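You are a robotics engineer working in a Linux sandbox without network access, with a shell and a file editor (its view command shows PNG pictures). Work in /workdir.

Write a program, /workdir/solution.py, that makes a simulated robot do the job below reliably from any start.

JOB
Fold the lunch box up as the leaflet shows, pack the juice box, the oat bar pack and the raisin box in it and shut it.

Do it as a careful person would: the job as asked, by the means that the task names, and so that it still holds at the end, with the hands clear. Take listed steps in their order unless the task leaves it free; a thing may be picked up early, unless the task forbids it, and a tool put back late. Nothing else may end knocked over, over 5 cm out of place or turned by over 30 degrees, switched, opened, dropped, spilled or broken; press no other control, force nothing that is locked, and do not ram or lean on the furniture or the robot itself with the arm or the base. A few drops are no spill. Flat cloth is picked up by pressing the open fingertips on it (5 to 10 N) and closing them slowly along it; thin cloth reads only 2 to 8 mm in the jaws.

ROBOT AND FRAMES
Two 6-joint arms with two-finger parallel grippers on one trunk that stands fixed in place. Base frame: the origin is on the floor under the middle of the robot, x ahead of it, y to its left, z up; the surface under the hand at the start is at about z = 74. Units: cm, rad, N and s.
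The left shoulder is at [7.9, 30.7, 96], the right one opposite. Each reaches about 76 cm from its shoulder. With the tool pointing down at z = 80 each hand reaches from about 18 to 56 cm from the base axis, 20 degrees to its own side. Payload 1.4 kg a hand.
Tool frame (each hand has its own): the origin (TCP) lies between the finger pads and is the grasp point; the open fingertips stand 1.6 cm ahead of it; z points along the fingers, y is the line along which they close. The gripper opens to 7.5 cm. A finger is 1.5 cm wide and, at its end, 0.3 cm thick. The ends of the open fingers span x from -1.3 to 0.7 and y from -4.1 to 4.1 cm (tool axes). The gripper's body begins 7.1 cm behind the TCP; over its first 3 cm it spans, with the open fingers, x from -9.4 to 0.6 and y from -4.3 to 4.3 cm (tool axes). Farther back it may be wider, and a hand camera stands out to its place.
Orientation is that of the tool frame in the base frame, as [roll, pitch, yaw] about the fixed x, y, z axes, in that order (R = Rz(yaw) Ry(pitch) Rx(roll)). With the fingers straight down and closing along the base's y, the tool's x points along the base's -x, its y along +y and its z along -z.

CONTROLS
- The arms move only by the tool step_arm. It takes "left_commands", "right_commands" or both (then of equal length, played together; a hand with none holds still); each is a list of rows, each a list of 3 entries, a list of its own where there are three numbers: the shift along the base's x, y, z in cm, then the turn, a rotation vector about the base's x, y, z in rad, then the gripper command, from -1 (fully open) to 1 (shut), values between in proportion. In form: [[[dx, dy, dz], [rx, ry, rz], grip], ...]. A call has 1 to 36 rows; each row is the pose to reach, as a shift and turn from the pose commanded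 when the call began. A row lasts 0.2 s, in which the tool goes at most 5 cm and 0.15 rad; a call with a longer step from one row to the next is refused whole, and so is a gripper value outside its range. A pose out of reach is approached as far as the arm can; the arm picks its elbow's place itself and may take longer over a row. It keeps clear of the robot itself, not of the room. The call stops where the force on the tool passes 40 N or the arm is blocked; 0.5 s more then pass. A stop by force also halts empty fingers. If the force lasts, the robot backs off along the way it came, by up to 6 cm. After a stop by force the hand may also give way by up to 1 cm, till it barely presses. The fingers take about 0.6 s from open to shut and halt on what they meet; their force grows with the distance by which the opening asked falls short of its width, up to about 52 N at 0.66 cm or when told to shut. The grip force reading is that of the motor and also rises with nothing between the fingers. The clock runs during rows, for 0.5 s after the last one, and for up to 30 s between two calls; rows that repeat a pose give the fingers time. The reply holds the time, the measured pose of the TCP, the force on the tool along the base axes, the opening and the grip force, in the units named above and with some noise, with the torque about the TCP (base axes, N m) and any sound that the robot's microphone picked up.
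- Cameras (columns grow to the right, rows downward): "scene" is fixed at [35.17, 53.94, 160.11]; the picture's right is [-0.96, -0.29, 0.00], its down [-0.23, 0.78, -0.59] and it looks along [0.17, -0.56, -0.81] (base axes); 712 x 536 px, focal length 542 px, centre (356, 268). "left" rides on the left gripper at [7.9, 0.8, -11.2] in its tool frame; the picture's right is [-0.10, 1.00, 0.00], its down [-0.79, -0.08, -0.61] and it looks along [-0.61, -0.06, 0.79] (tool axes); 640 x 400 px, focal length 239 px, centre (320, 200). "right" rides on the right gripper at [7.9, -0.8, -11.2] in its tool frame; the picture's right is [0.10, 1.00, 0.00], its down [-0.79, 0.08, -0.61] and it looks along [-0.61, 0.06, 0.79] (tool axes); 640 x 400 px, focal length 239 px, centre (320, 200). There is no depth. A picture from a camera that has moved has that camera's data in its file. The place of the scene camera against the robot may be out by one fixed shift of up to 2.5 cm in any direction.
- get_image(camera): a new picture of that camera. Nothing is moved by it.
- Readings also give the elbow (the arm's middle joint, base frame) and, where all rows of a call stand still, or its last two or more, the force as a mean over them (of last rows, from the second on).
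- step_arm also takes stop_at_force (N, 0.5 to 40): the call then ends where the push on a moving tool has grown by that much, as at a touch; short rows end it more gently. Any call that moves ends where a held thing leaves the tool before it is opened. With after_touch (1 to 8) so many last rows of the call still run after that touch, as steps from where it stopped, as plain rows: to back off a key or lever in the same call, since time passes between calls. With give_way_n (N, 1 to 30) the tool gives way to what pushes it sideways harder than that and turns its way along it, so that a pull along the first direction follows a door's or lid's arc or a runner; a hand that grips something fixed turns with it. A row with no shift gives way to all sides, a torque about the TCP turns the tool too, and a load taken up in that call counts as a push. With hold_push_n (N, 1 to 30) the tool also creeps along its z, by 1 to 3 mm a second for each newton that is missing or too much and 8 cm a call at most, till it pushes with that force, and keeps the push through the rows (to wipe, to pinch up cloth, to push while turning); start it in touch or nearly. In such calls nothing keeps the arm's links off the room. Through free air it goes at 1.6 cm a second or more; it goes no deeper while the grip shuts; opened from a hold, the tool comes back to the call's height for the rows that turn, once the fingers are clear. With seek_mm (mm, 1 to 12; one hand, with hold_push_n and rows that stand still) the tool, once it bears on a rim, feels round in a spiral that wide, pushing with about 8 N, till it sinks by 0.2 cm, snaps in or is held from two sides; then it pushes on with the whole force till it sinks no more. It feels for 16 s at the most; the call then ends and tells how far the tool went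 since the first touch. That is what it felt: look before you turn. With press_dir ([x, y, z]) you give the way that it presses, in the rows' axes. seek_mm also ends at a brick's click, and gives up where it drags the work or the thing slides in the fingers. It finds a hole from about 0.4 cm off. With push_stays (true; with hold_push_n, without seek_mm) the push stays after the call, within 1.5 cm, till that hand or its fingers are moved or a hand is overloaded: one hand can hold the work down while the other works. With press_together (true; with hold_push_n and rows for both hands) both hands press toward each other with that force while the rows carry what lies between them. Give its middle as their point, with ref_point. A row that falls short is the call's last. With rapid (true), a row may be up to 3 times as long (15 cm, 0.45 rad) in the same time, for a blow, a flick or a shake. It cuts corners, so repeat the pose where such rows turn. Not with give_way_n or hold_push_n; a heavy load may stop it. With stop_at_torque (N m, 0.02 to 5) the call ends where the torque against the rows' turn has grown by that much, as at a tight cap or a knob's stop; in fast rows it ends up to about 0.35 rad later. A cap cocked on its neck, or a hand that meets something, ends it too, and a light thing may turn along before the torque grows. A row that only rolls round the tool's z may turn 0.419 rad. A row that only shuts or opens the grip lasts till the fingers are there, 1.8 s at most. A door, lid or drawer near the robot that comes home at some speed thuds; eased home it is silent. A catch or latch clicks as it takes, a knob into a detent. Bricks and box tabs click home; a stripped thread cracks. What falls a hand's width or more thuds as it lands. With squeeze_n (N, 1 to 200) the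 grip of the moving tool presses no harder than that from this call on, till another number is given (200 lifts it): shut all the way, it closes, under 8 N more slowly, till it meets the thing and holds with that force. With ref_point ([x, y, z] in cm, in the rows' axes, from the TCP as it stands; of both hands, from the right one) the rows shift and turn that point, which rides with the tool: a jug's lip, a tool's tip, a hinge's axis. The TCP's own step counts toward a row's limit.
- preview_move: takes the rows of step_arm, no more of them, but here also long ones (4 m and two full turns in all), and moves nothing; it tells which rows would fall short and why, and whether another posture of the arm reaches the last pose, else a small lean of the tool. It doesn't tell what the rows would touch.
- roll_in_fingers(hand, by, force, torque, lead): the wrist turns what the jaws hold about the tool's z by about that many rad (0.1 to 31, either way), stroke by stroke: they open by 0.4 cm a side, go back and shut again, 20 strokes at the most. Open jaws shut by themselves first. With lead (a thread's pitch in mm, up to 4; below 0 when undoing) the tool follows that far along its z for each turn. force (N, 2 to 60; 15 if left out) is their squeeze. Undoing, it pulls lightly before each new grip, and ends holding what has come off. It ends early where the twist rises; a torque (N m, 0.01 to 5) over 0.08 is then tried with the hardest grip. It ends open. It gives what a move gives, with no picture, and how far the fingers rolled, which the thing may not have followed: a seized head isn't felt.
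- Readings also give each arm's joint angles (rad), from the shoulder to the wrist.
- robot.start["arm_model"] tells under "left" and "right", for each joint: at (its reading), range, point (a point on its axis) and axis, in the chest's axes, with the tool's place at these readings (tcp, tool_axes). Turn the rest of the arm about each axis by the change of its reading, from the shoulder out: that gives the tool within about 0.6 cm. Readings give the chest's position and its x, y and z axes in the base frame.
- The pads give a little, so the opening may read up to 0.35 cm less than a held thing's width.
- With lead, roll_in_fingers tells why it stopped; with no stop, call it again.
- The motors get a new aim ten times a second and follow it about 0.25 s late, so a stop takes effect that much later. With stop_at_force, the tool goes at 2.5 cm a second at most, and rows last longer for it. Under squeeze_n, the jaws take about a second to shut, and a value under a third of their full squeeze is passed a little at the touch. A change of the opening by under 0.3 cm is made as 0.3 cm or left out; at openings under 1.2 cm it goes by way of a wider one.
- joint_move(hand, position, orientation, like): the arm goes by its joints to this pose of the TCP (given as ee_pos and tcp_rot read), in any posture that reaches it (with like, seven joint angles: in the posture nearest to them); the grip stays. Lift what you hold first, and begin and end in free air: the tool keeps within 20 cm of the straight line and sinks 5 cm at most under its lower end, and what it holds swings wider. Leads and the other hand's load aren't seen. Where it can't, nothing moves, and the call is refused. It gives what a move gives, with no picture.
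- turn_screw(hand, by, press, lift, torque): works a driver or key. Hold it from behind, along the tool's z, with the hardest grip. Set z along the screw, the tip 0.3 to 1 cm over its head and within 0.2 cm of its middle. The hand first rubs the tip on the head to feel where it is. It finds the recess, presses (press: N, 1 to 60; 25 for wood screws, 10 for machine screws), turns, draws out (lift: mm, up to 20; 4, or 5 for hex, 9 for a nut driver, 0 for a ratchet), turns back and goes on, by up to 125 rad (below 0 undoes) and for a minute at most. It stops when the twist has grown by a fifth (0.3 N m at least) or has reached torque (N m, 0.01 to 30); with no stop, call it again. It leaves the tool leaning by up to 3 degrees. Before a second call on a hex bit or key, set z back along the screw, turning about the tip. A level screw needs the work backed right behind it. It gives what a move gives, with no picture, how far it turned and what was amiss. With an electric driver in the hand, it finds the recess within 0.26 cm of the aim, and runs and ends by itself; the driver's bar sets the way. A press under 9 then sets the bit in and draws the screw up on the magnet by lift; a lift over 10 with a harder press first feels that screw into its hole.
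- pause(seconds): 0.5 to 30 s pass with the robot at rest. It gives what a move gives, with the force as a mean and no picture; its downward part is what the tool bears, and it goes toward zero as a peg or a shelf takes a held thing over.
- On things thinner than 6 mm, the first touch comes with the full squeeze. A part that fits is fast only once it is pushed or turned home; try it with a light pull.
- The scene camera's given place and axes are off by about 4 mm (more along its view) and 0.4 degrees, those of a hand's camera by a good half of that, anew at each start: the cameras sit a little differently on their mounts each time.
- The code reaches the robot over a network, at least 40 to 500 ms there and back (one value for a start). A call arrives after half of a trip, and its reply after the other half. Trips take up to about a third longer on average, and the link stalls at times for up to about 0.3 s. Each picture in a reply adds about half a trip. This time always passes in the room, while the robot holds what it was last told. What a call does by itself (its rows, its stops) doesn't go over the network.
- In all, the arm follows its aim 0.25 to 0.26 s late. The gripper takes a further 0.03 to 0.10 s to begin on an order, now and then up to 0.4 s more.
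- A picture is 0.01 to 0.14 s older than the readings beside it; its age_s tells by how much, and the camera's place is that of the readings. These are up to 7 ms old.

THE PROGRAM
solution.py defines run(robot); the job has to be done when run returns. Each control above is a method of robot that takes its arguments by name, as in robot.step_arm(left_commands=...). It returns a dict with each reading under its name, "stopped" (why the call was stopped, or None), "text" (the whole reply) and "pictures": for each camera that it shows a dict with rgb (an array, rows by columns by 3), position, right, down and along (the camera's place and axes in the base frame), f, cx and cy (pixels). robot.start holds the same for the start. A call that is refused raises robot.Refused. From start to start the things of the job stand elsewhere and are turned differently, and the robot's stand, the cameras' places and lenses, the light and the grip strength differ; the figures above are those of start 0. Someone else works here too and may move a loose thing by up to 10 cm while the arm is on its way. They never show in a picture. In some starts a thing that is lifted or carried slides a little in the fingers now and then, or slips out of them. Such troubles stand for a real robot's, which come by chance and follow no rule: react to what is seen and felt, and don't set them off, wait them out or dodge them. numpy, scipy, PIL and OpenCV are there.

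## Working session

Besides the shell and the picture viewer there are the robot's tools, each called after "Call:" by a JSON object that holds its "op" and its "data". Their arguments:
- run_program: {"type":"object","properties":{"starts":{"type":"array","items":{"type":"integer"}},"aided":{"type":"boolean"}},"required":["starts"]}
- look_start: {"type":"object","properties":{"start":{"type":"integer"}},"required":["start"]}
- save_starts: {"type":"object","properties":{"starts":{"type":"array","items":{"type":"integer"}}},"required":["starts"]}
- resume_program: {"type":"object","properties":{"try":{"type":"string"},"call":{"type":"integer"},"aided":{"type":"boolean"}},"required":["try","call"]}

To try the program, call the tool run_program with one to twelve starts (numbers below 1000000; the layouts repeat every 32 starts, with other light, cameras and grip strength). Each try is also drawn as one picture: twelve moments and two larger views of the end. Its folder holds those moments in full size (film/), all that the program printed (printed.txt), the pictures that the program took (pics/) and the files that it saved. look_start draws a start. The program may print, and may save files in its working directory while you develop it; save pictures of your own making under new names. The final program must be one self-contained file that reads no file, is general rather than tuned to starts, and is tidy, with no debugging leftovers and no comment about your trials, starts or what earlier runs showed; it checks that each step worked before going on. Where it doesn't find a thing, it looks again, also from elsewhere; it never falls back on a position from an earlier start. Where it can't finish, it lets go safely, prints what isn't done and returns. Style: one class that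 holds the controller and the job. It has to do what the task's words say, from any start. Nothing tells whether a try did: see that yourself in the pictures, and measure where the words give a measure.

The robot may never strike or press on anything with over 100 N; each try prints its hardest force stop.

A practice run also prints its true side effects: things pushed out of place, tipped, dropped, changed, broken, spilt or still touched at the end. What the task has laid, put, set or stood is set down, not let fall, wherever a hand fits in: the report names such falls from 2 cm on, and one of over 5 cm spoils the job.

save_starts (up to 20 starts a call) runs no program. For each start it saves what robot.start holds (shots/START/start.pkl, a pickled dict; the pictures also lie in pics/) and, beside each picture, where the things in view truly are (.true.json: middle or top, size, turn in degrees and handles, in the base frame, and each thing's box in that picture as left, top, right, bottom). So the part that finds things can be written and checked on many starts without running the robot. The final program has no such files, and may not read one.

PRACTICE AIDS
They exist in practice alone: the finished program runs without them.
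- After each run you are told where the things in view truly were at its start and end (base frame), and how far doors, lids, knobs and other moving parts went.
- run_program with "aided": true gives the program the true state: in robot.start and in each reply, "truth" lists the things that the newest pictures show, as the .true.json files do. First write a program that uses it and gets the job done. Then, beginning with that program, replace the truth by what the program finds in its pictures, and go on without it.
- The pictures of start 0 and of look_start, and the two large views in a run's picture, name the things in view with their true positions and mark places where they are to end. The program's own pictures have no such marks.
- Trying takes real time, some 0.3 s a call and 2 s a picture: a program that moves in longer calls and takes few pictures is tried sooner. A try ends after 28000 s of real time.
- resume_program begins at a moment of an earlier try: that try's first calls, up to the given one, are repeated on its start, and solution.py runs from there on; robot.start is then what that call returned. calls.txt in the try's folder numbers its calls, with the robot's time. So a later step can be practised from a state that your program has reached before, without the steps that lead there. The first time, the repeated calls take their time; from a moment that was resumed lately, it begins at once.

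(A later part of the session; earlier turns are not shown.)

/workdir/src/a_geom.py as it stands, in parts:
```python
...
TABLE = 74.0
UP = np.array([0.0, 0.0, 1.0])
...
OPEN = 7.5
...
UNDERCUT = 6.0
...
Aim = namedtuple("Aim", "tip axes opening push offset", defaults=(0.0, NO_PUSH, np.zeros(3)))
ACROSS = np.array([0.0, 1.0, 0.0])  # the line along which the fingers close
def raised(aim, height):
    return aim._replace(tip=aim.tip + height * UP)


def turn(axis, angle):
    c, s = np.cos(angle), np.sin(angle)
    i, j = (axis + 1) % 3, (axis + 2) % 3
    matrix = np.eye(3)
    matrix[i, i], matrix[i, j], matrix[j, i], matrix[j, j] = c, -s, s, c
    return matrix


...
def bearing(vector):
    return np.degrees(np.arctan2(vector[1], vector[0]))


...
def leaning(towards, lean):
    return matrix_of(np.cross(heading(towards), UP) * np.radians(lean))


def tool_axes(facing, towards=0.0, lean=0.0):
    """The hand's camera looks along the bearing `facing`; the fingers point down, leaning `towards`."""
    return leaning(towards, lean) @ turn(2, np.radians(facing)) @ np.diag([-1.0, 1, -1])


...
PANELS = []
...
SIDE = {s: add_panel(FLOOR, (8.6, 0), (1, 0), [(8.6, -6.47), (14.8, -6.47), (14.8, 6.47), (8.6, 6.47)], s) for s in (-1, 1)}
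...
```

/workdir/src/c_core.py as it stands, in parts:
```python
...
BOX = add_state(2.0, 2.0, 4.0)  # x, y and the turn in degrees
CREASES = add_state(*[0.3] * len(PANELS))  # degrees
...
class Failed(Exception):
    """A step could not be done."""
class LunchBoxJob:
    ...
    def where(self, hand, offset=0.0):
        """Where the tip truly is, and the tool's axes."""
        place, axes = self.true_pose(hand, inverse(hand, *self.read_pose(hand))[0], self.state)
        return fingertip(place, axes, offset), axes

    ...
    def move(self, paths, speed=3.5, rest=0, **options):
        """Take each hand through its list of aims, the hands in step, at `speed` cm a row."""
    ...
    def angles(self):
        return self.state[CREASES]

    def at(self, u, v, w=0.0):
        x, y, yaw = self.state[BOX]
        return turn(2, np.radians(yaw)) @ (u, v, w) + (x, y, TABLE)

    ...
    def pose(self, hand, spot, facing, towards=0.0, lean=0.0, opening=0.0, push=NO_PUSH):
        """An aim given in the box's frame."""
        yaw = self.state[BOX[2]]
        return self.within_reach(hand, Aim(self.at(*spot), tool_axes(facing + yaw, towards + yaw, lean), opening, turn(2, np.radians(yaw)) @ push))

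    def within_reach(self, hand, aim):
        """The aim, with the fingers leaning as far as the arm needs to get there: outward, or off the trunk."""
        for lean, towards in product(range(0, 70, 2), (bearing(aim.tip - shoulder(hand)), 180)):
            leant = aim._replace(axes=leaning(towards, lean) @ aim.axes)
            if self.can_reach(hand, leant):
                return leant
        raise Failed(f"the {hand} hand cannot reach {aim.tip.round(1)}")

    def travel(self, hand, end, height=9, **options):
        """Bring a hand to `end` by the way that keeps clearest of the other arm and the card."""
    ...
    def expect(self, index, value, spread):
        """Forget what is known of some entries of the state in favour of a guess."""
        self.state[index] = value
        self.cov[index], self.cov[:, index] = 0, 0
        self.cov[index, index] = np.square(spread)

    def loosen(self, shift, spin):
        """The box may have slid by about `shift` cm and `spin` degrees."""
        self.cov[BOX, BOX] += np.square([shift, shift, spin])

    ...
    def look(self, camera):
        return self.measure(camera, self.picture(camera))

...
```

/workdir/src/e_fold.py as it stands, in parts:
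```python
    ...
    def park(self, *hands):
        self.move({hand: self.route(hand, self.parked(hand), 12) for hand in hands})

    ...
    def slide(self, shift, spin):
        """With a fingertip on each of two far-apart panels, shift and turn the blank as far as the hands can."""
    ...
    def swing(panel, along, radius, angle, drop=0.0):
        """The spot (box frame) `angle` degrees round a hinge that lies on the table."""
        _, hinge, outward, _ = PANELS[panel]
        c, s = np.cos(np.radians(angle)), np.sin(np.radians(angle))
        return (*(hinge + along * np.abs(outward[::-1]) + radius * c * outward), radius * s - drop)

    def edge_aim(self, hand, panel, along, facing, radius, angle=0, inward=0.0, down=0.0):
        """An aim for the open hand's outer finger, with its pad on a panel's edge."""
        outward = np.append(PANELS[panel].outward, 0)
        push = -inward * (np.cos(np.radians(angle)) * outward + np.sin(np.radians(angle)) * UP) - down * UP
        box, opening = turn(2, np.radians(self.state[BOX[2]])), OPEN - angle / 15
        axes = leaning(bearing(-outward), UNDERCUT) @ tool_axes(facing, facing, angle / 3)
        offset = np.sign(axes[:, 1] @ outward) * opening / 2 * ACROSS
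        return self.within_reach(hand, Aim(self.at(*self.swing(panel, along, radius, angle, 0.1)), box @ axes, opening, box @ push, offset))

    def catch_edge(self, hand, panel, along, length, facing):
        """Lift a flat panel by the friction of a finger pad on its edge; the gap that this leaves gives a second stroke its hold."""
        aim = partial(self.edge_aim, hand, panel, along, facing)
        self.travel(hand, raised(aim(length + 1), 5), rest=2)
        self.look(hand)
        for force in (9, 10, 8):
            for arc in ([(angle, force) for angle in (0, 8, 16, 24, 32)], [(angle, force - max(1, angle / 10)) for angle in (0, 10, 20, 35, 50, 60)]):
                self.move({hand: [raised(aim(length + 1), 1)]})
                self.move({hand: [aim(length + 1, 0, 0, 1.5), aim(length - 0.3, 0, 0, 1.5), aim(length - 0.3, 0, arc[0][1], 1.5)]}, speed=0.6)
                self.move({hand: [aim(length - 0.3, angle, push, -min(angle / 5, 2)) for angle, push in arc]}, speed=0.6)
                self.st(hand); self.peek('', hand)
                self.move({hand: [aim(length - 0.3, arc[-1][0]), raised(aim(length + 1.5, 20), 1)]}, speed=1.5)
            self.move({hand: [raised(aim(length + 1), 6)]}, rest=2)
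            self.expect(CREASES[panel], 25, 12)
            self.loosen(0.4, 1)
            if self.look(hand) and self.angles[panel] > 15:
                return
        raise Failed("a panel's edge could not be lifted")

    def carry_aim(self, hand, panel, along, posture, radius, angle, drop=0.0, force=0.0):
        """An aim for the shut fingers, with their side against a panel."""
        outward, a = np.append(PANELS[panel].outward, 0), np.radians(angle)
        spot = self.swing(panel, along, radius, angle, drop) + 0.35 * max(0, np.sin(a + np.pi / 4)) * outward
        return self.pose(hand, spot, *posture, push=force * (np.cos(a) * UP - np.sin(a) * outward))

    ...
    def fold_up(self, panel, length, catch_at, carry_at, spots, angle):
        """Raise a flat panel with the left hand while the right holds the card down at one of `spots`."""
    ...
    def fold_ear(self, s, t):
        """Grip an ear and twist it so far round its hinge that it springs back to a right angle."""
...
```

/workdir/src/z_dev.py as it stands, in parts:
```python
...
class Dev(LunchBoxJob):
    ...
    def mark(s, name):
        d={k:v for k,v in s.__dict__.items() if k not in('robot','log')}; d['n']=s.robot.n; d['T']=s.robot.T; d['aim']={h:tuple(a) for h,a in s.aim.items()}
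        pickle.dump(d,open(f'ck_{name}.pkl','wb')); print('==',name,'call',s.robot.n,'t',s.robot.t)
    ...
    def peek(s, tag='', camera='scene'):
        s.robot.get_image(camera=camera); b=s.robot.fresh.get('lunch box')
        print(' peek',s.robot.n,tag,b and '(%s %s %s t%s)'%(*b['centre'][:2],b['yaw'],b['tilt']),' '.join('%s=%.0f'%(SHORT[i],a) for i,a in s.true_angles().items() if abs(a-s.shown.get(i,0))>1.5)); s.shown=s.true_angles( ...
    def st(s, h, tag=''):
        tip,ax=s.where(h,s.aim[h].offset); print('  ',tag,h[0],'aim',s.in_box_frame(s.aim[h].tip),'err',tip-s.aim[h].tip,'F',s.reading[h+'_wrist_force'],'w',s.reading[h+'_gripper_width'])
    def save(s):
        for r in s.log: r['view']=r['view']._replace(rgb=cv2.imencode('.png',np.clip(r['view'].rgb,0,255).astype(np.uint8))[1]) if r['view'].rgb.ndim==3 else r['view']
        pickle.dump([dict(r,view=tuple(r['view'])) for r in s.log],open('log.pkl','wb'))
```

View /workdir/start0/pics/000_scene.png

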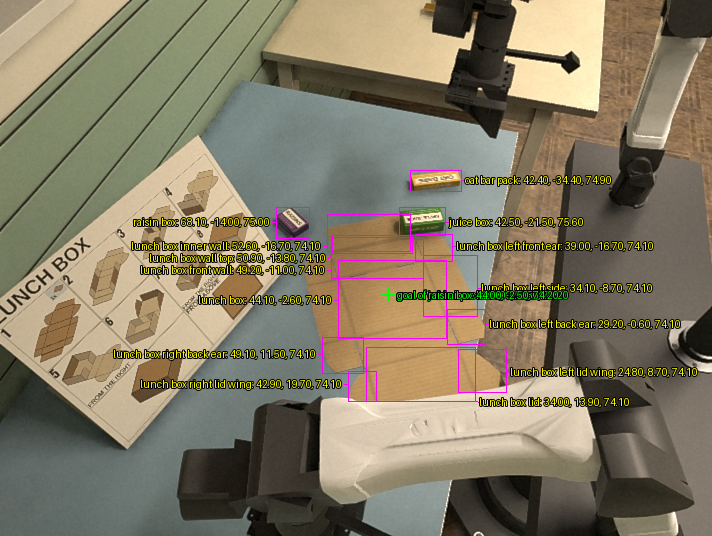

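```bash
cd /workdir; for f in f1 f2 f3 f5 f6 f7 f8; do echo "## $f"; cat dev/$f.py; done; cat runs/047*/printed.txt | head -60; cat mk mont
```

```text
## f1
def run(robot):
    j=Dev(robot); j.use_truth=True
    try:
        b=j.robot.T['lunch box']; j.state[BOX]=[*b['centre'][:2],b['yaw']]; j.expect(BOX,j.state[BOX],[.3,.3,.5])
        j.calibrate()
        for h in HANDS: print(h,np.degrees(j.state[OFFSETS[h]]),j.state[SHIFT[h]],j.state[MOUNT[h][3:]],np.sqrt(np.diag(j.cov))[MOUNT[h][3:]])
        j.mark('cal')
        # one hand, open fingers: does the blank turn?
        h='left'
        a=j.pose(h,(0,3,.15),-30,opening=OPEN)
        j.move({h:j.route(h,a._replace(tip=a.tip+2*UP),10)},rest=2); j.st(h); j.look(h)
        a=j.pose(h,(0,3,.15),-30,opening=OPEN)
        j.move({h:[a,a._replace(press=12)]},speed=1); j.st(h)
        j.move({h:[j.pose(h,(0,3,.15),-50,opening=OPEN,press=12)]},speed=1); j.st(h); j.peek('rolled -20')
        j.move({h:j.route(h,j.parked(h),10)})
    finally: j.save()
## f2
def run(robot):
    j=Dev(robot,'/workdir/runs/016_start22/ck_pos.pkl'); j.use_truth=True; j.quiet=True
    try:
        h='left';first=True
        for op,gs in((7.5,(2,4,6,9)),(0,(-10,0,8))):
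          for g in gs:
            out=[]
            for F,down in((2.5,1),(4,1),(6,1),(4,3)):
              def A(r,z=0,F=0,p=0):
                a=j.pose(h,(8.6+r+(0 if op else .3),3,z-.1),-90,180,g,push=(-F,0,-p),opening=op)
                return a._replace(tip=a.tip-a.axes[:,1]*np.sign(a.axes[0,1])*op/2)
              if first: j.move({h:j.route(h,A(7.2,3),3)},rest=2); j.look(h); first=False
              j.move({h:[A(7.2,1.),A(7.2,0,0,down),A(5.9,0,0,down),A(5.9,0,F,down)]},speed=.4,rest=1)
              e=j.in_box_frame(j.where(h)[0])-j.in_box_frame(j.aim[h].tip)
              j.move({h:[A(5.9,0,F),A(5.75,1.45,F)]},speed=.4)
              e2=j.in_box_frame(j.where(h)[0])-j.in_box_frame(j.aim[h].tip)
              out.append('| %.2f %.2f %s %.2f'%(e[0]-.3,e[2]-.1,'YES' if e2[0]>-.45 else 'no',e2[0]))
              j.move({h:[A(5.75,1.45),A(7.5,1.45)]})
            print(op,g,*out)
        j.peek()
    finally: j.save()
## f3
def span(j,hand,panel,along,facing,out,up,tilt,finger,opening=OPEN,push=(0,0),width=None):
    """finger +1 outer / -1 inner; out, up relative to the hinge; tilt>0: fingers point outward."""
    _,hinge,outward,_=PANELS[panel]; yaw=j.state[BOX[2]]; R=turn(2,np.radians(yaw))
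    o=R@np.append(outward,0)
    tip=j.at(*(hinge+along*np.abs(outward[::-1])+out*outward),up)
    axes=tool_axes(facing+yaw,bearing(o),tilt)
    return Aim(tip,axes,opening,push[0]*o+push[1]*UP,finger*np.sign(axes[:,1]@o)*(opening if width is None else width)/2)
def run(robot):
    j=Dev(robot,'/workdir/runs/013_start22/ck_cal.pkl'); j.use_truth=True; j.quiet=True
    try:
        h='left'; k=0
        for tilt,N in ((-1.5,12),(-2.5,12),(-3.5,12),(-2.5,7),(-2.5,17),(-.5,12)):
          for s in (1,-1):
            A=lambda *a,**k: span(j,h,SIDE[s],0,-90,*a,**k)
            j.move({h:j.route(h,A(7.2,5,-3,1),5)},rest=2); j.loosen(1,3); j.look(h); r=6.2; out=[]
            for sq in (5,7,10,14):
                j.move({h:[A(r+.9,1,-4,1)]})
                j.move({h:[A(r+.9,-.1,-4,1,push=(0,-1)),A(r-1.1,-.1,-4,1,push=(0,-1))]},speed=.5,rest=1)
                r=s*j.in_box_frame(j.where(h,j.aim[h].offset)[0])[0]-8.6
                j.move({h:[A(r-.3,0,-4,1,push=(0,-1)),A(r-3.85,0.07,tilt,0,push=(0,-N))]},speed=.5)
                j.move({h:[A(r-3.85,0.07,tilt,0,push=(0,-N),opening=0)]},rest=4,squeeze_n=sq)
                w=j.reading[h+'_gripper_width']
                j.move({h:[A(r-7.5,.15,t,-1,push=(0,-N),opening=0,width=w) for t in (tilt,0,2,4,6)]},speed=.5,rest=1)
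                w2=j.reading[h+'_gripper_width']
                out.append('| %.2f %.2f %s'%(w,w2,'Y' if w2>6.3 else 'n'))
                j.move({h:[A(r-7.5,.15,0,-1,push=(0,-3),opening=OPEN),A(r,1.5,-3,1)]},squeeze_n=200)
            print(tilt,N,s,*out)
        j.peek()
    finally: j.save()
## f5
def run(robot):
    j=Dev(robot); out=[]; rng=np.random.default_rng(0)
    while len(out)<300:
        c=np.array([rng.uniform(30,46),rng.uniform(-5,25),TABLE]); A={}
        for h in HANDS:
            tip=c+(rng.uniform(-9,9),SIGN[h]*rng.uniform(-3,6),rng.choice([0,3,9])); o=bearing(tip-shoulder(h))
            A[h]=Aim(tip,tool_axes(o+rng.uniform(-110,110),o+rng.uniform(-60,60),rng.choice([0,15,32])))
        path={h:[A[h]._replace(tip=A[h].tip+(0,SIGN[h]*d,0)) for d in np.arange(12,-3,-.5)] for h in HANDS}
        ok=[all(j.can_reach(h,path[h][k]) for h in HANDS) for k in range(30)]
        if sum(ok)<20: continue
        path={h:[a for a,o in zip(p,ok) if o] for h,p in path.items()}
        rows={h+'_commands':[[(tcp_of(a)-j.sent[h][0]).tolist(),rotvec_of(a.axes@j.sent[h][1].T).tolist(),1.] for a in p] for h,p in path.items()}
        try: r=robot.preview_move(**rows)
        except robot.Refused as e: continue
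        out.append(({h:[tuple(a) for a in p] for h,p in path.items()},r['text']))
    pickle.dump(out,open('prev.pkl','wb'))
## f6
def run(robot):
    global UNDERCUT
    j=Dev(robot,'/workdir/runs/025_start22/ck_pos.pkl'); j.use_truth=True; j.quiet=True
    try:
        h='left'; L=6.2
        j.park('left'); j.press({'right':j.pose('right',(-5,0,.2),108,32,20)},HOLD); j.mark('pin')
        def A(r,ang=0,F=0,d=0,side=0,yaw=0):
            a=j.edge_aim(h,SIDE[1],0,-90+yaw,r,ang,F,d); return a._replace(axes=leaning(90+j.state[BOX[2]],side)@a.axes)
        def R():
            t=j.in_box_frame(j.where(h,j.aim[h].offset)[0]); return t[0]-14.8,t[2]
        j.move({h:j.route(h,raised(A(7.2),5),9)},rest=2); j.look(h)
        for UNDERCUT,side,yaw in [(u,0,0) for u in (-1,1,2.5,4,7)]+[(1.5,s,y) for s,y in ((5,0),(-5,0),(5,10),(5,-10),(15,10),(15,-10))]:
            out=[]
            for F,d in ((1,.5),(2,.5),(2,2),(3.5,1),(5,1)):
                k=dict(side=side,yaw=yaw)
                j.move({h:[raised(A(7.2,**k),1),A(7.2,0,0,d,**k),A(5.9,0,0,d,**k),A(5.9,0,F,d,**k)]},speed=.4,rest=1); a=R()
                j.move({h:[A(5.9,0,F,**k),A(5.9,11,F,**k)]},speed=.4); b=R()
                out.append('| %5.2f %5.2f %s %5.2f'%(*a,'Y' if b[0]>a[0]-.45 else '.',b[0]))
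                j.move({h:[A(5.9,11,**k),raised(A(7.2,**k),1.2)]})
            print('%4s %3s %3s'%(UNDERCUT,side,yaw),*out)
        j.peek()
    finally: j.save()
## f7
def run(robot):
    global UNDERCUT
    j=Dev(robot,'/workdir/runs/032_start22/ck_a.pkl'); j.use_truth=True; j.edge=19; j.quiet=True
    try:
        s=-1; panel=SIDE[s]; hand='left'; length=6.2
        work=[j.edge_aim("left", panel, -1, -90, length + 1)]
        j.hold_down('right',[(1,-1),(1,-2.5),(4,-1)],work+[raised(work[0],6)],[j.angles])
        aim=partial(j.edge_aim, hand, panel, -1, -90)
        j.travel(hand, raised(aim(length + 1), 5), 9, rest=2); j.look(hand)
        for UNDERCUT in (6,3.5,10):
          for down,force,speed in ((1.5,4,.4),(6,4,.4),(6,4,1.5),(1.5,5.5,.4),(6,5.5,.4),(6,5.5,1.5),(1.5,7,1.5),(6,7,.4)):
            try:
                j.move({hand: [raised(aim(length + 1), 1)]})
                j.move({hand: [aim(length + 1, 0, 0, 1.5), aim(length - 0.1, 0, 0, 1.5),aim(length - 0.1, 0, 0, down), aim(length - 0.3, 0, force, down)]}, speed=0.6, rest=1)
                t=j.in_box_frame(j.where(hand, j.aim[hand].offset)[0]); F=j.reading['left_wrist_force']
                j.move({hand: [aim(length - 0.3, 0, force, 0),aim(length - 0.3, 11, force, -1.2)]}, speed=speed)
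                t2=j.in_box_frame(j.where(hand, j.aim[hand].offset)[0]); F2=j.reading['left_wrist_force']
                j.robot.get_image(camera='left'); a=j.true_angles().get(panel); b=j.robot.fresh['lunch box']['centre'][0]
                print(UNDERCUT,down,force,speed,'->',a,b,t[[0,2]],F,t2[[0,2]],F2)
                j.move({hand: [aim(length - 0.3, 11), raised(aim(length + 1.5, 11), 1)]}, speed=2)
            except Failed as e: print(UNDERCUT,down,force,speed,e); j.move({hand: [raised(aim(length + 1.5, 11), 1)]}, speed=2)
          j.move({hand:[raised(aim(length + 1), 5)]},rest=2); j.loosen(.4,1); j.look(hand)
    finally: j.save()
## f8
def run(robot):
    j=Dev(robot,'/workdir/runs/025_start22/ck_pos.pkl'); j.use_truth=True; j.edge=19
    try:
        s=1; panel=SIDE[s]; posture=-90,-90,20
        work = [j.edge_aim("left", panel, 0, -90, 6.2, a) for a in (0, 60)]
        work += [raised(work[0], 6)] + [j.carry_aim("left", panel, 3, posture, 4.5, a) for a in (30, 60, 100, 152)]
        j.hold_down("right", *j.best_hold("right", [(-s*u,v) for u in (0,2,4) for v in (0,-1.5)], work, j.folded(panel, 90, 150)), 24)
        j.catch_edge("left", panel, 0, 6.2, -90)
        j.mark('c')
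        for angle,wait in ((150,1),(150,15),(150,60),(165,1)):
            j.crease("left", panel, 3, 6.2, angle, posture, wait)
            j.robot.pause(seconds=20); j.peek('later','left')
    finally: j.save()
   pin (array([-4. ,  0. ,  0.2]), np.float64(4.45), 120, 30, 34)
    r aim [-4.   0.   0.2] err [-0.3 -0.4 -0.4] F [0.5, -1.1, 19.3] w 0.0
 look 38 l 124/144 box [36.7 15.8  6.2] (36.8 15.7 6.0 t0) 
    l aim [13.6  0.   3. ] err [-7.5  0.6 -1.5] F [4.9, -1.1, -1.3] w 5.36
 peek 42  (36.7 15.7 6.0 t0) 
    l aim [11.6 -0.   5. ] err [-1.5  0.1 -0.6] F [2.0, -0.8, -0.9] w 3.55
 peek 47  (36.7 15.7 6.0 t0) 
 look 50 l 125/145 box [36.6 15.9  6.3] (36.7 15.7 6.0 t0) S+=-0
    l aim [13.6  0.   3. ] err [-7.9  0.9 -1.7] F [0.5, -0.5, -0.9] w 5.36
 peek 54  (36.5 15.7 6.0 t0) S+=2
    l aim [11.6 -0.   5. ] err [-0.2 -0.  -0.5] F [2.6, -1.0, 0.3] w 3.51
 peek 59  (36.4 15.7 6.0 t0) S+=58
 look 62 l 100/128 box [36.4 15.9  6.3] (36.4 15.7 6.0 t0) 
== c call 62 t 134.2
    l aim [4.7 3.  2.2] err [0.4 0.1 0.5] F [1.3, 1.8, 4.8] w 0.0
 peek 66 held (36.4 15.7 6.0 t0) S+=143 Ef+=-10 Eb+=-10
 look 68 l 113/125 box [36.7 16.   6.3] (36.4 15.7 6.0 t0) 
 peek 70 later (36.4 15.7 6.0 t0) S+=80 Ef+=-1 Eb+=-1
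    l aim [4.7 3.  2.2] err [0.3 0.1 0.4] F [1.6, 1.8, 3.8] w 0.0
 peek 74 held (36.4 15.7 6.0 t0) S+=143 Ef+=-11 Eb+=-11
 look 76 l 120/132 box [36.7 16.1  6.3] (36.4 15.7 6.0 t0) S+=85
 peek 78 later (36.4 15.7 6.0 t0) S+=85 Ef+=-0 Eb+=-0
    l aim [4.7 3.  2.2] err [0.3 0.1 0.3] F [2.1, 0.6, 4.1] w 0.0
 peek 83 held (36.4 15.8 6.0 t0) S+=143 Ef+=-11 Eb+=-11
 look 85 l 119/129 box [36.7 16.   6.3] (36.4 15.8 6.0 t0) S+=85
 peek 87 later (36.5 15.8 6.0 t0) S+=85 Ef+=-1 Eb+=-1
    l aim [4.3 3.  1.2] err [ 1.3 -0.   0.9] F [2.0, 1.7, 6.1] w 0.0
 peek 91 held (36.5 15.8 6.0 t0) S+=144 Ef+=-13 Eb+=-13
 look 93 l 111/128 box [36.7 16.   6.3] (36.5 15.8 6.0 t0) S+=86
 peek 95 later (36.5 15.8 6.0 t0) S+=86 Ef+=-1 Eb+=-1
#!/bin/bash
# mk name: solution.py = src parts + dev hooks + dev/name.py ; mk final: without hooks
cd /workdir
if [ "$1" = final ]; then cat src/[a-y]_*.py > solution.py; else cat src/[a-x]_*.py src/z_dev.py dev/$1.py > solution.py; fi
python3 -m py_compile solution.py
#!/usr/bin/env python3
# mont run cols scale items...   items: pic numbers like 15 or 15:x0,y0,x1,y1
import sys,glob,cv2,numpy as np
run=sys.argv[1]
run=sorted(glob.glob('/workdir/runs/*'),key=lambda p:int(p.split('/')[-1].split('_')[0]))[int(run)] if run.startswith('-') else glob.glob(f'/workdir/runs/{int(run):03d}_*')[0]
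cols=int(sys.argv[2]);sc=float(sys.argv[3]);ims=[]
items=sys.argv[4:] or [p.split('/')[-1][:-4] for p in sorted(glob.glob(run+'/pics/*.png')) if not p.split('/')[-1].startswith('000')]
for it in items:
    n,_,crop=it.partition(':')
    f=(glob.glob(f'{run}/pics/{int(n):03d}_*.png') if n.isdigit() else glob.glob(f'{run}/pics/{n}.png')+glob.glob(f'{run}/{n}*.png')+glob.glob(f'{run}/{n}*.jpg'))[0]
    im=cv2.imread(f)
    if crop: a,b,c,d=map(int,crop.split(','));im=im[b:d,a:c]
    im=cv2.resize(im,None,fx=sc,fy=sc,interpolation=cv2.INTER_CUBIC if sc>1 else cv2.INTER_AREA)
    cv2.putText(im,f.split('/')[-1][:-4],(4,16),0,.55,(0,255,255),1,cv2.LINE_AA);ims.append(im)
h=max(i.shape[0] for i in ims);w=max(i.shape[1] for i in ims)
W=np.zeros((h*((len(ims)+cols-1)//cols),w*cols,3),np.uint8)
for k,i in enumerate(ims): W[k//cols*h:k//cols*h+i.shape[0],k%cols*w:k%cols*w+i.shape[1]]=i
cv2.imwrite('/workdir/dev/v.png',W)
```

```bash
cd /workdir; for r in 017 018 026 027 028 029 030 033 034 035; do echo "## $r"; head -c 2200 runs/${r}_*/printed.txt; done
```

```text
## 017
 look 33 l 89/120 box [38.1 16.9  9.9] (38.2 16.6 10.0 t0) 
   down l aim [16.4  3.  -0.1] err [-0.29  0.01 -0.07] lean 0 F [-7.0, 1.7, 3.4] w 0.0
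   (6.2, 0, 1) l aim [15.1  3.  -0.1] err [0.76 0.13 0.03] lean 2 F [0.3, 0.6, 1.8] w 0.0
 peek 37  (38.2 16.6 10.0 t0) 
   (5.2, 0, 1) l aim [14.1  3.  -0.1] err [0.8  0.09 0.02] lean 2 F [2.6, 0.2, -1.0] w 0.0
 peek 39  (38.2 16.6 10.0 t0) 
   (4.3, 0, 1) l aim [13.2  3.  -0.1] err [1.4  0.22 0.03] lean 3 F [4.3, 0.3, -0.8] w 0.0
 peek 41  (38.2 16.6 10.0 t0) 
   (4.3, 0, 0) l aim [13.2  3.  -0.1] err [1.42 0.23 0.11] lean 3 F [3.3, 0.3, -0.6] w 0.0
 peek 43  (38.2 16.6 10.0 t0) 
   (4.3, 3, 0) l aim [13.19  3.    0.13] err [1.4  0.22 0.09] lean 3 F [3.2, 0.5, -0.6] w 0.0
 peek 45  (38.2 16.6 10.0 t0) S+=3
   (4.3, 6, 0) l aim [13.18  3.    0.35] err [1.41 0.23 0.05] lean 3 F [3.1, 0.6, -1.4] w 0.0
 peek 47  (38.2 16.6 10.0 t0) S+=4
   (4.3, 12, 0) l aim [13.11  3.    0.79] err [1.42 0.24 0.04] lean 3 F [4.3, 1.7, -1.0] w 0.0
 peek 49  (38.1 16.6 10.0 t0) S+=8
   (4.3, 20, 0) l aim [12.94  3.    1.37] err [ 0.07  0.31 -0.13] lean 1 F [2.1, -0.6, -0.9] w 0.0
 peek 51  (38.1 16.6 10.0 t0) 
 look 54 l 77/115 box [38.2 16.9  9.9] (38.1 16.7 10.0 t0) 
   down l aim [16.4  3.  -0.1] err [-0.18  0.08 -0.03] lean 9 F [3.3, -1.8, 3.4] w 0.0
   (6.2, 0, 1) l aim [15.1  3.  -0.1] err [0.63 0.05 0.04] lean 9 F [3.8, -0.2, 1.1] w 0.0
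 peek 58  (38.1 16.7 10.0 t0) 
   (5.2, 0, 1) l aim [14.1  3.  -0.1] err [ 0.52 -0.06  0.04] lean 11 F [2.2, 0.7, 0.9] w 0.0
 peek 60  (38.1 16.7 10.0 t0) 
   (4.3, 0, 1) l aim [13.2  3.  -0.1] err [1.33 0.06 0.03] lean 10 F [4.2, 0.6, 0.8] w 0.0
 peek 62  (38.1 16.7 10.0 t0) 
   (4.3, 0, 0) l aim [13.2  3.  -0.1] err [1.31 0.07 0.04] lean 10 F [1.9, 0.1, 0.3] w 0.0
 peek 64  (38.1 16.7 10.0 t0) 
   (4.3, 3, 0) l aim [13.19  3.    0.13] err [ 1.38  0.02 -0.05] lean 9 F [9.1, -0.9, -1.8] w 0.0
 peek 66  (38.1 16.7 10.0 t0) 
   (4.3, 6, 0) l aim [13.18  3.    0.35] err [0.5  0.21 0.06] lean 11 F [2.2, -0.8, -0.9] w 0.0
 peek 68  (38.1 16.7 10.0 t0) 
   (4.3, 12, 0) l aim [13.11  3.    0.79] err [-0.05  0.13 -0.27] lean 12 F [1.2, -0.3, -0.3] w 0.0
 peek 70  (38.1 16.7 10.0 t0) 
   (4.3, 20, 0) l aim [## 018
(-90, 0, 0) 0 1.4 contact -0.39 z -0.09 | 0.0 over -1.15 back 0.40
(-90, 0, 0) 0 3.2 contact -0.59 z 0.10 | -0.0 over -1.33 back 0.30
(-90, 0, 12) 0 2.2 contact -0.43 z 0.29 | -0.0 over -1.27 back 0.10
(-90, 0, 22) 0 2.2 contact -0.41 z 0.59 | -0.0 over -1.29 back -0.16
(-90, 180, 5) 7.5 1.4 contact -0.41 z -0.24 | 0.3 over -1.09 back -0.14
(-90, 180, 5) 7.5 2.2 contact -0.43 z -0.30 | 13.7 over 0.28 back 1.76 | 13.8 over 0.33 back 1.71 | 13.8 over 0.32 back 1.71
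(-90, 180, 5) 7.5 3.2 contact -0.52 z -0.10 | -0.0 over -1.23 back 0.43
(-90, 180, 14) 7.5 2.2 contact -0.48 z -0.28 | -0.0 over -1.24 back -0.03
(-90, 180, 26) 7.5 2.2 contact -0.48 z -0.26 | -0.0 over -1.17 back 0.07
## 026
== pin call 35 t 85.7
  -1   0   0 | -0.53  0.14 . -1.33 | -0.90  0.01 . -2.11 | -0.51  0.11 . -2.02 | -1.27 -0.05 . -2.74 | -1.68 -0.05 . -3.40
   1   0   0 | -0.38 -0.05 . -1.36 | -0.46 -0.12 . -2.20 | -0.48 -0.16 Y -0.52 | -0.50 -0.12 . -2.64 | -0.58 -0.15 . -3.45
 2.5   0   0 | -0.34 -0.10 . -0.99 | -0.39 -0.14 Y -0.49 | -0.48 -0.21 Y -0.50 | -0.54 -0.20 Y -0.56 | -0.59 -0.24 Y -0.63
   4   0   0 | -0.31 -0.17 . -1.45 | -0.30 -0.14 Y -0.51 | -0.33 -0.18 Y -0.52 | -0.54 -0.17 Y -0.57 | -0.60 -0.18 Y -0.63
   7   0   0 | -0.05 -0.12 . -1.17 | -0.48 -0.13 Y -0.50 | -0.17 -0.15 Y -0.50 | -0.55 -0.15 Y -0.54 | -0.63 -0.18 Y -0.62
 1.5   5   0 | -0.29 -0.05 Y -0.46 | -0.49 -0.09 Y -0.53 | -0.51 -0.16 Y -0.47 | -0.55 -0.13 Y -0.60 | -0.61 -0.16 Y -0.64
 1.5  -5   0 | -0.38 -0.07 . -1.13 | -0.53 -0.08 . -1.59 | -0.44 -0.17 Y -0.55 | -0.58 -0.16 Y -0.61 | -0.65 -0.18 . -3.14
 1.5   5  10 | -0.50  0.06 . -1.26 | -0.51  0.07 . -2.06 | -0.52 -0.05 . -2.03 | -0.95  0.06 . -3.06 | -1.83  0.05 . -4.07
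 1.5   5 -10 | -0.20 -0.07 . -1.00 | -0.38 -0.15 Y -0.45 | -0.43 -0.16 Y -0.45 | -0.47 -0.16 Y -0.53 | -0.56 -0.21 Y -0.59
   ! 173 {'stopped': 'stopped in row 7 (right hand): the force on the tool passed its limit at 40 N (the readings are from after the stop) (forearm on the other arm); the commanded pose is now the measured one
Traceback (most recent call last):
  File "solution.py", line 944, in run
    j.move({h:[raised(A(7.2,**k),1),A(7.2,0,0,d,**k),A(5.9,0,0,d,**k),A(5.9,0,F,d,**k)]},speed=.4,rest=1); a=R()
    ~~~~~~^^^^^^^^^^^^^^^^^^^^^^^^^^^^^^^^^^^^^^^^^^^^^^^^^^^^^^^^^^^^^^^^^^^^^^^^^^^^^^^^^^^^^^^^^^^^^^^
  File "solution.py", line 518, in move
    raise Failed("a move was cut short")
<run_path>.Failed: a move was cut short
## 027
    l aim [ 3.64 29.82  0.2 ] err [-3.56 -1.82 -0.11] lean 7 F [-4.0, -4.1, 13.2] w 0.0
    r aim [ -1.23 -14.77   0.2 ] err [ 1.08 -1.54 -0.09] lean 15 F [2.0, -3.1, 7.5] w 0.0
slide [0.98 1.67 0.  ] -6 True [37.  17.5  0. ] [array([ 0. , 28.4]), array([ -0.  , -16.45])] 15
 look 37 l 128/133 box [37.1 16.5  4.4] (37.2 16.3 4.0 t0) 
 look 38 r 157/177 box [37.1 16.4  4.4] (37.2 16.3 4.0 t0) 
== pos call 38 t 86.4
   pin (array([-6.4,  0. ,  0.2]), np.float64(4.23), 66, 32, 32)
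 look 43 l 127/174 box [37.2 16.4  4.4] (37.2 16.3 4.0 t0) 
   catch S+ 0 -0.50 -3.48
 look 48 l 122/162 box [37.2 16.5  4.7] (37.2 16.3 4.0 t0) 
   catch S+ 1 -0.54 -3.51
 look 53 l 122/159 box [37.2 16.5  4.7] (37.2 16.3 4.0 t0) 
   catch S+ 2 -0.46 -3.57
 look 58 l 125/159 box [37.2 16.5  4.7] (37.2 16.3 4.0 t0) 
   catch S+ 3 -0.53 -3.49
 look 63 l 121/158 box [37.2 16.6  4.7] (37.2 16.3 4.0 t0) 
   catch S+ 4 -0.51 -3.42
Traceback (most recent call last):
  File "solution.py", line 938, in run
    j.fold_up('left',SIDE[1],1,6.2,137,(-90,0,0),3)
    ~~~~~~~~~^^^^^^^^^^^^^^^^^^^^^^^^^^^^^^^^^^^^^^
  File "solution.py", line 836, in fold_up
    self.catch_edge(hand, panel, along, length, posture[0])
    ~~~~~~~~~~~~~~~^^^^^^^^^^^^^^^^^^^^^^^^^^^^^^^^^^^^^^^^
  File "solution.py", line 824, in catch_edge
    raise Failed("a panel's edge could not be lifted")
<run_path>.Failed: a panel's edge could not be lifted
## 028
    l aim [ 3.64 29.82  0.2 ] err [-1.05 -0.34  0.01] lean 13 F [-3.2, -2.4, 7.6] w 0.0
    r aim [ -1.23 -14.77   0.2 ] err [ 0.   -0.16 -0.07] lean 15 F [0.4, -2.0, 4.3] w 0.0
    l aim [ 3.64 29.82  0.2 ] err [1.42 0.63 0.41] lean 18 F [-1.5, 0.1, 1.2] w 0.0
    r aim [ -1.23 -14.77   0.2 ] err [-0.14  0.09 -0.09] lean 15 F [0.9, -1.3, 3.9] w 0.0
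slide [0.98 1.67 0.  ] -6 True [37.62 18.02 -1.96] [array([-1.57, 27.85]), array([ -0.04, -16.99])] 18
 look 38 l 134/138 box [37.2 17.4  1.3] (37.2 17.2 1.0 t0) 
 look 39 r 169/200 box [37.1 17.4  1.1] (37.2 17.2 1.0 t0) 
== pos call 39 t 88.2
   pin (array([-3.2,  0. ,  0.2]), np.float64(4.23), 107, 29, 32)
 look 44 l 130/167 box [37.2 17.3  1.1] (37.2 17.2 1.0 t0) 
   catch S+ 5 -0.53 -4.00
 look 49 l 124/158 box [37.2 17.4  1.4] (37.2 17.2 1.0 t0) 
   catch S+ 6.5 -0.64 -0.62
    l aim [5.31 1.   3.07] err [1.22 0.08 0.39] lean 3 F [2.4, -0.8, 0.7] w 0.0
 peek 57 held (37.1 17.2 1.0 t0) S+=119
 look 59 l 133/183 box [37.2 17.4  1.5] (37.1 17.2 1.0 t0) S+=67
== far call 59 t 146.0
Traceback (most recent call last):
  File "solution.py", line 954, in run
    j.fold_up('left',SIDE[-1],1,6.2,137,(-90,0,0),3)
    ~~~~~~~~~^^^^^^^^^^^^^^^^^^^^^^^^^^^^^^^^^^^^^^^
  File "solution.py", line 846, in fold_up
    work = [self.edge_aim(hand, panel, along, posture[0], length + 1)] + [self.carry_aim(hand, panel, along, posture, length - 1.7, a) for a in (60, 100, angle)]
            ~~~~~~~~~~~~~^^^^^^^^^^^^^^^^^^^^^^^^^^^^^^^^^^^^^^^^^^^^
  File "solution.py", line 815, in edge_aim
    return self.within_reach(hand, aim._replace(offset=np.sign(aim.axes[:, 1] @ axes @ outward) * OPEN / 2))
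           ~~~~~~~~~~~~~~~~~^^^^^^^^^^^^^^^^^^^^^^^^^^^^^^^^^^^^^^^^^^^^^^^^^^^^^^^^^^^^^^^^^^^^^^^^^^^^^^^^
  File "solution.py", line 567, in within_reach
    raise Failed(f"the {hand} hand cannot reach {aim.tip.round(1)}")
<run_path>.Failed: the left hand cannot reach [21.4 18.  73.9]
## 029
   pin (array([-6.4, -0. ,  0.2]), np.float64(4.23), 109, 32, 32)
    l aim [4.63 1.   2.11] err [0.28 0.08 0.53] lean 1 F [2.3, 0.7, 4.1] w 0.0
 peek 65 held (37.2 17.2 1.0 t0) S+=143 Ef+=-10 Eb+=-10
 look 67 l 143/148 box [37.4 17.4  1.4] (37.2 17.2 1.0 t0) S+=80
   ! 69 {'right ': 'row 2 (row 2: the arm would meet the other arm; short by 1.9 cm and 0.0 rad)'}
Traceback (most recent call last):
  File "solution.py", line 948, in run
    j.park(*HANDS); ok=j.slide(shift,spin); print('slide',shift,round(spin),ok,j.state[BOX],[j.in_box_frame(j.aim[h].tip)[:2] for h in HANDS],round(time.time()-t))
    ~~~~~~^^^^^^^^
  File "solution.py", line 739, in park
    self.move({hand: self.route(hand, self.parked(hand), 12) for hand in hands})
    ~~~~~~~~~^^^^^^^^^^^^^^^^^^^^^^^^^^^^^^^^^^^^^^^^^^^^^^^^^^^^^^^^^^^^^^^^^^^
  File "solution.py", line 518, in move
    raise Failed("a move was cut short")
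<run_path>.Failed: a move was cut short
## 030
## 033
   pin (array([ 4. , -2.5,  0.2]), np.float64(3.7), 39, 78, 44)
   give [ 0.    0.11  0.06  0.13  0.09 -0.03]
    r aim [ 4.  -2.5  0.2] err [-0.03 -0.32 -0.02] lean 43 F [1.0, -1.2, 18.5] w 0.0
 look 89 l 78/102 box [38.4 13.1  0.3] (38.4 13.2 0.0 t0) 
   catch S- 7 -0.23 -2.63
 look 95 l 82/101 box [38.6 13.1  0.2] (38.6 13.3 0.0 t0) S-=2
   catch S- 8.5 -0.52 -0.91
Traceback (most recent call last):
  File "solution.py", line 969, in run
    j.fold_up(SIDE[s],6.2,-1,3.5,[(-s*u,v) for u in (1,4) for v in (-1,-2.5)],152)
    ~~~~~~~~~^^^^^^^^^^^^^^^^^^^^^^^^^^^^^^^^^^^^^^^^^^^^^^^^^^^^^^^^^^^^^^^^^^^^^
  File "solution.py", line 871, in fold_up
    self.crease("left", panel, carry_at, length, angle, posture, 2)
    ~~~~~~~~~~~^^^^^^^^^^^^^^^^^^^^^^^^^^^^^^^^^^^^^^^^^^^^^^^^^^^^
  File "solution.py", line 881, in crease
    outside = aim(length + 1.5, start, 1.1)
  File "solution.py", line 859, in carry_aim
    return self.pose(hand, spot, *posture, push=force * (np.cos(a) * UP - np.sin(a) * outward))
           ~~~~~~~~~^^^^^^^^^^^^^^^^^^^^^^^^^^^^^^^^^^^^^^^^^^^^^^^^^^^^^^^^^^^^^^^^^^^^^^^^^^^
  File "solution.py", line 570, in pose
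    return self.within_reach(hand, Aim(self.at(*spot), tool_axes(facing + yaw, towards + yaw, lean), opening, turn(2, np.radians(yaw)) @ push))
           ~~~~~~~~~~~~~~~~~^^^^^^^^^^^^^^^^^^^^^^^^^^^^^^^^^^^^^^^^^^^^^^^^^^^^^^^^^^^^^^^^^^^^^^^^^^^^^^^^^^^^^^^^^^^^^^^^^^^^^^^^^^^^^^^^^^^
  File "solution.py", line 579, in within_reach
    raise Failed(f"the {hand} hand cannot reach {aim.tip.round(1)}")
<run_path>.Failed: the left hand cannot reach [22.2 16.6 74.4]
## 034
   pin (array([ 1. , -2.5,  0.2]), np.float64(3.96), 76, 111, 34)
   give [ 0.    0.11  0.05 -0.    0.1  -0.02]
    r aim [ 1.  -2.5  0.2] err [ 0.11 -0.26  0.  ] lean 33 F [-0.6, -1.0, 17.6] w 0.0
   ! 88 {'left ': 'row 16 (row 16: the arm would meet the other arm; short by 0.8 cm and 0.035 rad)'}
Traceback (most recent call last):
  File "solution.py", line 973, in run
    j.move({hand: j.route(hand, raised(aim(length + 1), 5), 9)}, rest=2); j.look(hand)
    ~~~~~~^^^^^^^^^^^^^^^^^^^^^^^^^^^^^^^^^^^^^^^^^^^^^^^^^^^^^^^^^^^^^^
  File "solution.py", line 526, in move
    raise Failed("a move was cut short")
<run_path>.Failed: a move was cut short
## 035
   pin (array([ 1. , -2.5,  0.2]), np.float64(3.19), 72, 111, 44)
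   give [ 0.    0.11  0.05  0.01  0.15 -0.03]
    r aim [ 1.  -2.5  0.2] err [-0.02 -0.28  0.05] lean 43 F [-3.7, -3.4, 18.6] w 0.0
6 1.5 4 0.4 -> 8.0 38.4 [-14.72   0.02] [-4.1, 0.7, 3.6] [-14.62   0.96] [-4.6, -0.4, -0.9]
6 6 4 0.4 -> 8.2 38.4 [-14.98  -0.01] [-5.0, 0.8, 5.2] [-14.6   1. ] [-3.8, 0.6, -2.0]
6 6 4 1.5 -> 7.7 38.4 [-15.47   0.  ] [-3.2, -2.0, 5.8] [-14.59   0.94] [-4.0, -0.1, -0.9]
6 1.5 5.5 0.4 -> 7.1 38.4 [-14.61   0.07] [-4.6, -0.4, 4.1] [-14.53   0.88] [-6.3, -0.4, -0.7]
6 6 5.5 0.4 -> 7.5 38.5 [-15.1    0.02] [-4.7, -2.0, 8.3] [-14.49   0.93] [-5.3, -0.1, -1.4]
6 6 5.5 1.5 -> 7.6 38.5 [-15.18   0.01] [-7.2, 0.7, 8.3] [-14.52   0.91] [-2.8, -2.4, -2.5]
6 1.5 7 1.5 -> 6.8 38.6 [-14.45   0.06] [-6.6, 0.0, 3.4] [-14.31   0.88] [-4.7, -2.3, -1.6]
6 6 7 0.4 -> 6.7 38.6 [-14.62   0.03] [-7.4, 1.2, 7.4] [-14.26   0.82] [-6.2, 0.3, -1.1]
3.5 1.5 4 0.4 -> 7.2 38.7 [-14.75   0.02] [-3.6, -0.8, 3.2] [-14.67   0.84] [-4.0, 1.0, -1.2]
3.5 6 4 0.4 -> 7.8 38.7 [-15.19  -0.06] [-5.3, 1.1, 6.6] [-14.67   0.91] [-3.1, 0.6, -1.1]
3.5 6 4 1.5 -> 7.9 38.7 [-15.19  -0.03] [-5.5, 0.0, 5.4] [-14.66   0.92] [-3.3, -0.3, -2.4]
3.5 1.5 5.5 0.4 -> 7.7 38.7 [-14.66  -0.  ] [-6.5, 0.2, 3.0] [-14.59   0.89] [-4.2, -0.3, -1.3]
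3.5 6 5.5 0.4 -> 7.8 38.7 [-14.69  -0.02] [-6.3, 1.4, 4.5] [-14.57   0.93] [-5.4, -0.2, -2.4]
3.5 6 5.5 1.5 -> 7.9 38.7 [-15.    -0.03] [-6.2, 0.7, 6.7] [-14.55   0.94] [-4.6, -0.1, -1.4]
3.5 1.5 7 1.5 -> 7.4 38.8 [-14.54   0.04] [-5.3, -0.9, 2.0] [-14.48   0.88] [-5.4, 0.4, -1.0]
3.5 6 7 0.4 -> 8.0 38.9 [-14.46  -0.  ] [-7.3, 0.1, 4.3] [-14.37   0.92] [-8.2, 3.0, 0.1]
10 1.5 4 0.4 -> 7.9 38.9 [-14.73   0.05] [-4.3, 0.0, 3.2] [-14.65   0.98] [-4.6, 0.8, -3.3]
10 6 4 0.4 -> 7.1 38.9 [-15.62   0.01] [-6.2, -0.3, 9.2] [-14.64   0.89] [-4.5, 1.5, -1.8]
10 6 4 1.5 -> 0.7 39.0 [-15.56   0.01] [-6.5, 0.8, 7.6] [-12.59   1.31] [-0.7, -0.5, -0.5]
10 1.5 5.5 0.4 -> 8.4 39.0 [-14.57   0.05] [-6.7, 0.7, 5.0] [-14.46   0.95] [-5.3, -0.1, -0.6]
10 6 5.5 0.4 -> 6.9 39.1 [-14.76   0.01] [-6.5, 0.6, 8.0] [-14.48   0.87] [-4.4, 0.5, -1.2]
10 6 5.5 1.5 -> 7.1 39.1 [-15.45   0.02] [-5.8, 0.3, 8.6] [-14.46
```

```bash
cd /workdir; python3 - <<'E'
import re
p='src/e_fold.py'; s=open(p).read()
a=s.index('    def edge_aim('); b=s.index('    def carry_aim(')
s=s[:a]+'''    def edge_aim(self, hand, panel, along, facing, radius, angle=0, inward=0.0, down=0.0):
        """An aim for the open hand's outer finger, with its pad on a panel's edge. As it rises it rolls, so that a corner dips under the edge."""
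        outward = np.append(PANELS[panel].outward, 0)
        push = -inward * (np.cos(np.radians(angle)) * outward + np.sin(np.radians(angle)) * UP) - down * UP
        box, opening = turn(2, np.radians(self.state[BOX[2]])), OPEN - max(0, angle - 24) / 9
        axes = leaning(bearing(-outward), UNDERCUT) @ tool_axes(facing, facing, np.interp(angle, (0, 4, 9, 60), self.ROLL))
        offset = np.sign(axes[:, 1] @ outward) * opening / 2 * ACROSS
        return self.within_reach(hand, Aim(self.at(*self.swing(panel, along, radius, angle, 0.1)), box @ axes, opening, box @ push, offset))

    ROLL = (-5, -5, 12, 20)

    def catch_edge(self, hand, panel, along, length, facing, top=60):
        """Lift a flat panel by the friction of a finger pad on its edge. A stroke that slips leaves a gap for the next."""
        aim = partial(self.edge_aim, hand, panel, along, facing)
        self.travel(hand, raised(aim(length + 1), 5), rest=2)
        self.look(hand)
        for force in (7, 7, 8.5, 6, 7, 9, 7, 8):
            self.move({hand: [raised(aim(length + 1), 1)]})
            self.move({hand: [aim(length + 1, 0, 0, 1.5), aim(length - 0.3, 0, 0, 1.5), aim(length - 0.3, 0, force, 1.5)]}, speed=0.6)
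            arc = [aim(length - 0.3, angle, force - max(0, angle - 20) / 10, -min(angle / 5, 2)) for angle in (0, 4, 9, *np.linspace(20, top, 4))]
            self.move({hand: arc}, speed=0.6)
            held = np.linalg.norm(self.where(hand, arc[-1].offset)[0] - self.at(*self.swing(panel, along, 0, 0))) > length - 1.1
            print('   stroke', force, held); self.st(hand); self.peek('', hand)
            self.move({hand: [aim(length - 0.3, top), raised(aim(length + 1.5, 20), 1)]}, speed=1.5)
            if held:
                self.move({hand: [raised(aim(length + 1), 6)]}, rest=2)
                self.expect(CREASES[panel], 0.45 * top, 12)
                self.loosen(0.4, 1)
                if self.look(hand) and self.angles[panel] > 15:
                    return
        raise Failed("a panel's edge could not be lifted")

'''+s[b:]
s=s.replace('length, angle, posture, 2)','length, angle, posture, 15)')
open(p,'w').write(s)
E
cat > dev/f1.py <<'E'
def run(robot):
    j=Dev(robot,'/workdir/runs/025_start22/ck_pos.pkl'); j.use_truth=True; j.edge=19
    try:
        j.slide(np.array([39.3,17,TABLE])-j.at(0,0),-j.state[BOX[2]]); j.park('right'); j.move({'left':[j.pose('left',(0,0,18),0,0,10,OPEN)]},rest=3); j.look('left')
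        j.mark('pos')
        for s in (1,-1):
            j.fold_up(SIDE[s],6.2,0,3,[(-s*u,v) for u in (0,2,4) for v in (0,-1.5)],152)
        j.mark('sides')
        for s,t in ((1,-1),(1,1),(-1,-1),(-1,1)): j.fold_ear(s,t)
        j.mark('ears')
    finally: j.save()
E
./mk f1; tail -3 runs/025*/printed.txt; grep -n "==" runs/025*/printed.txt
```

```text
  File "solution.py", line 823, in catch_edge
    raise Failed("a panel's edge could not be lifted")
<run_path>.Failed: a panel's edge could not be lifted
7:== pos call 32 t 74.4
```

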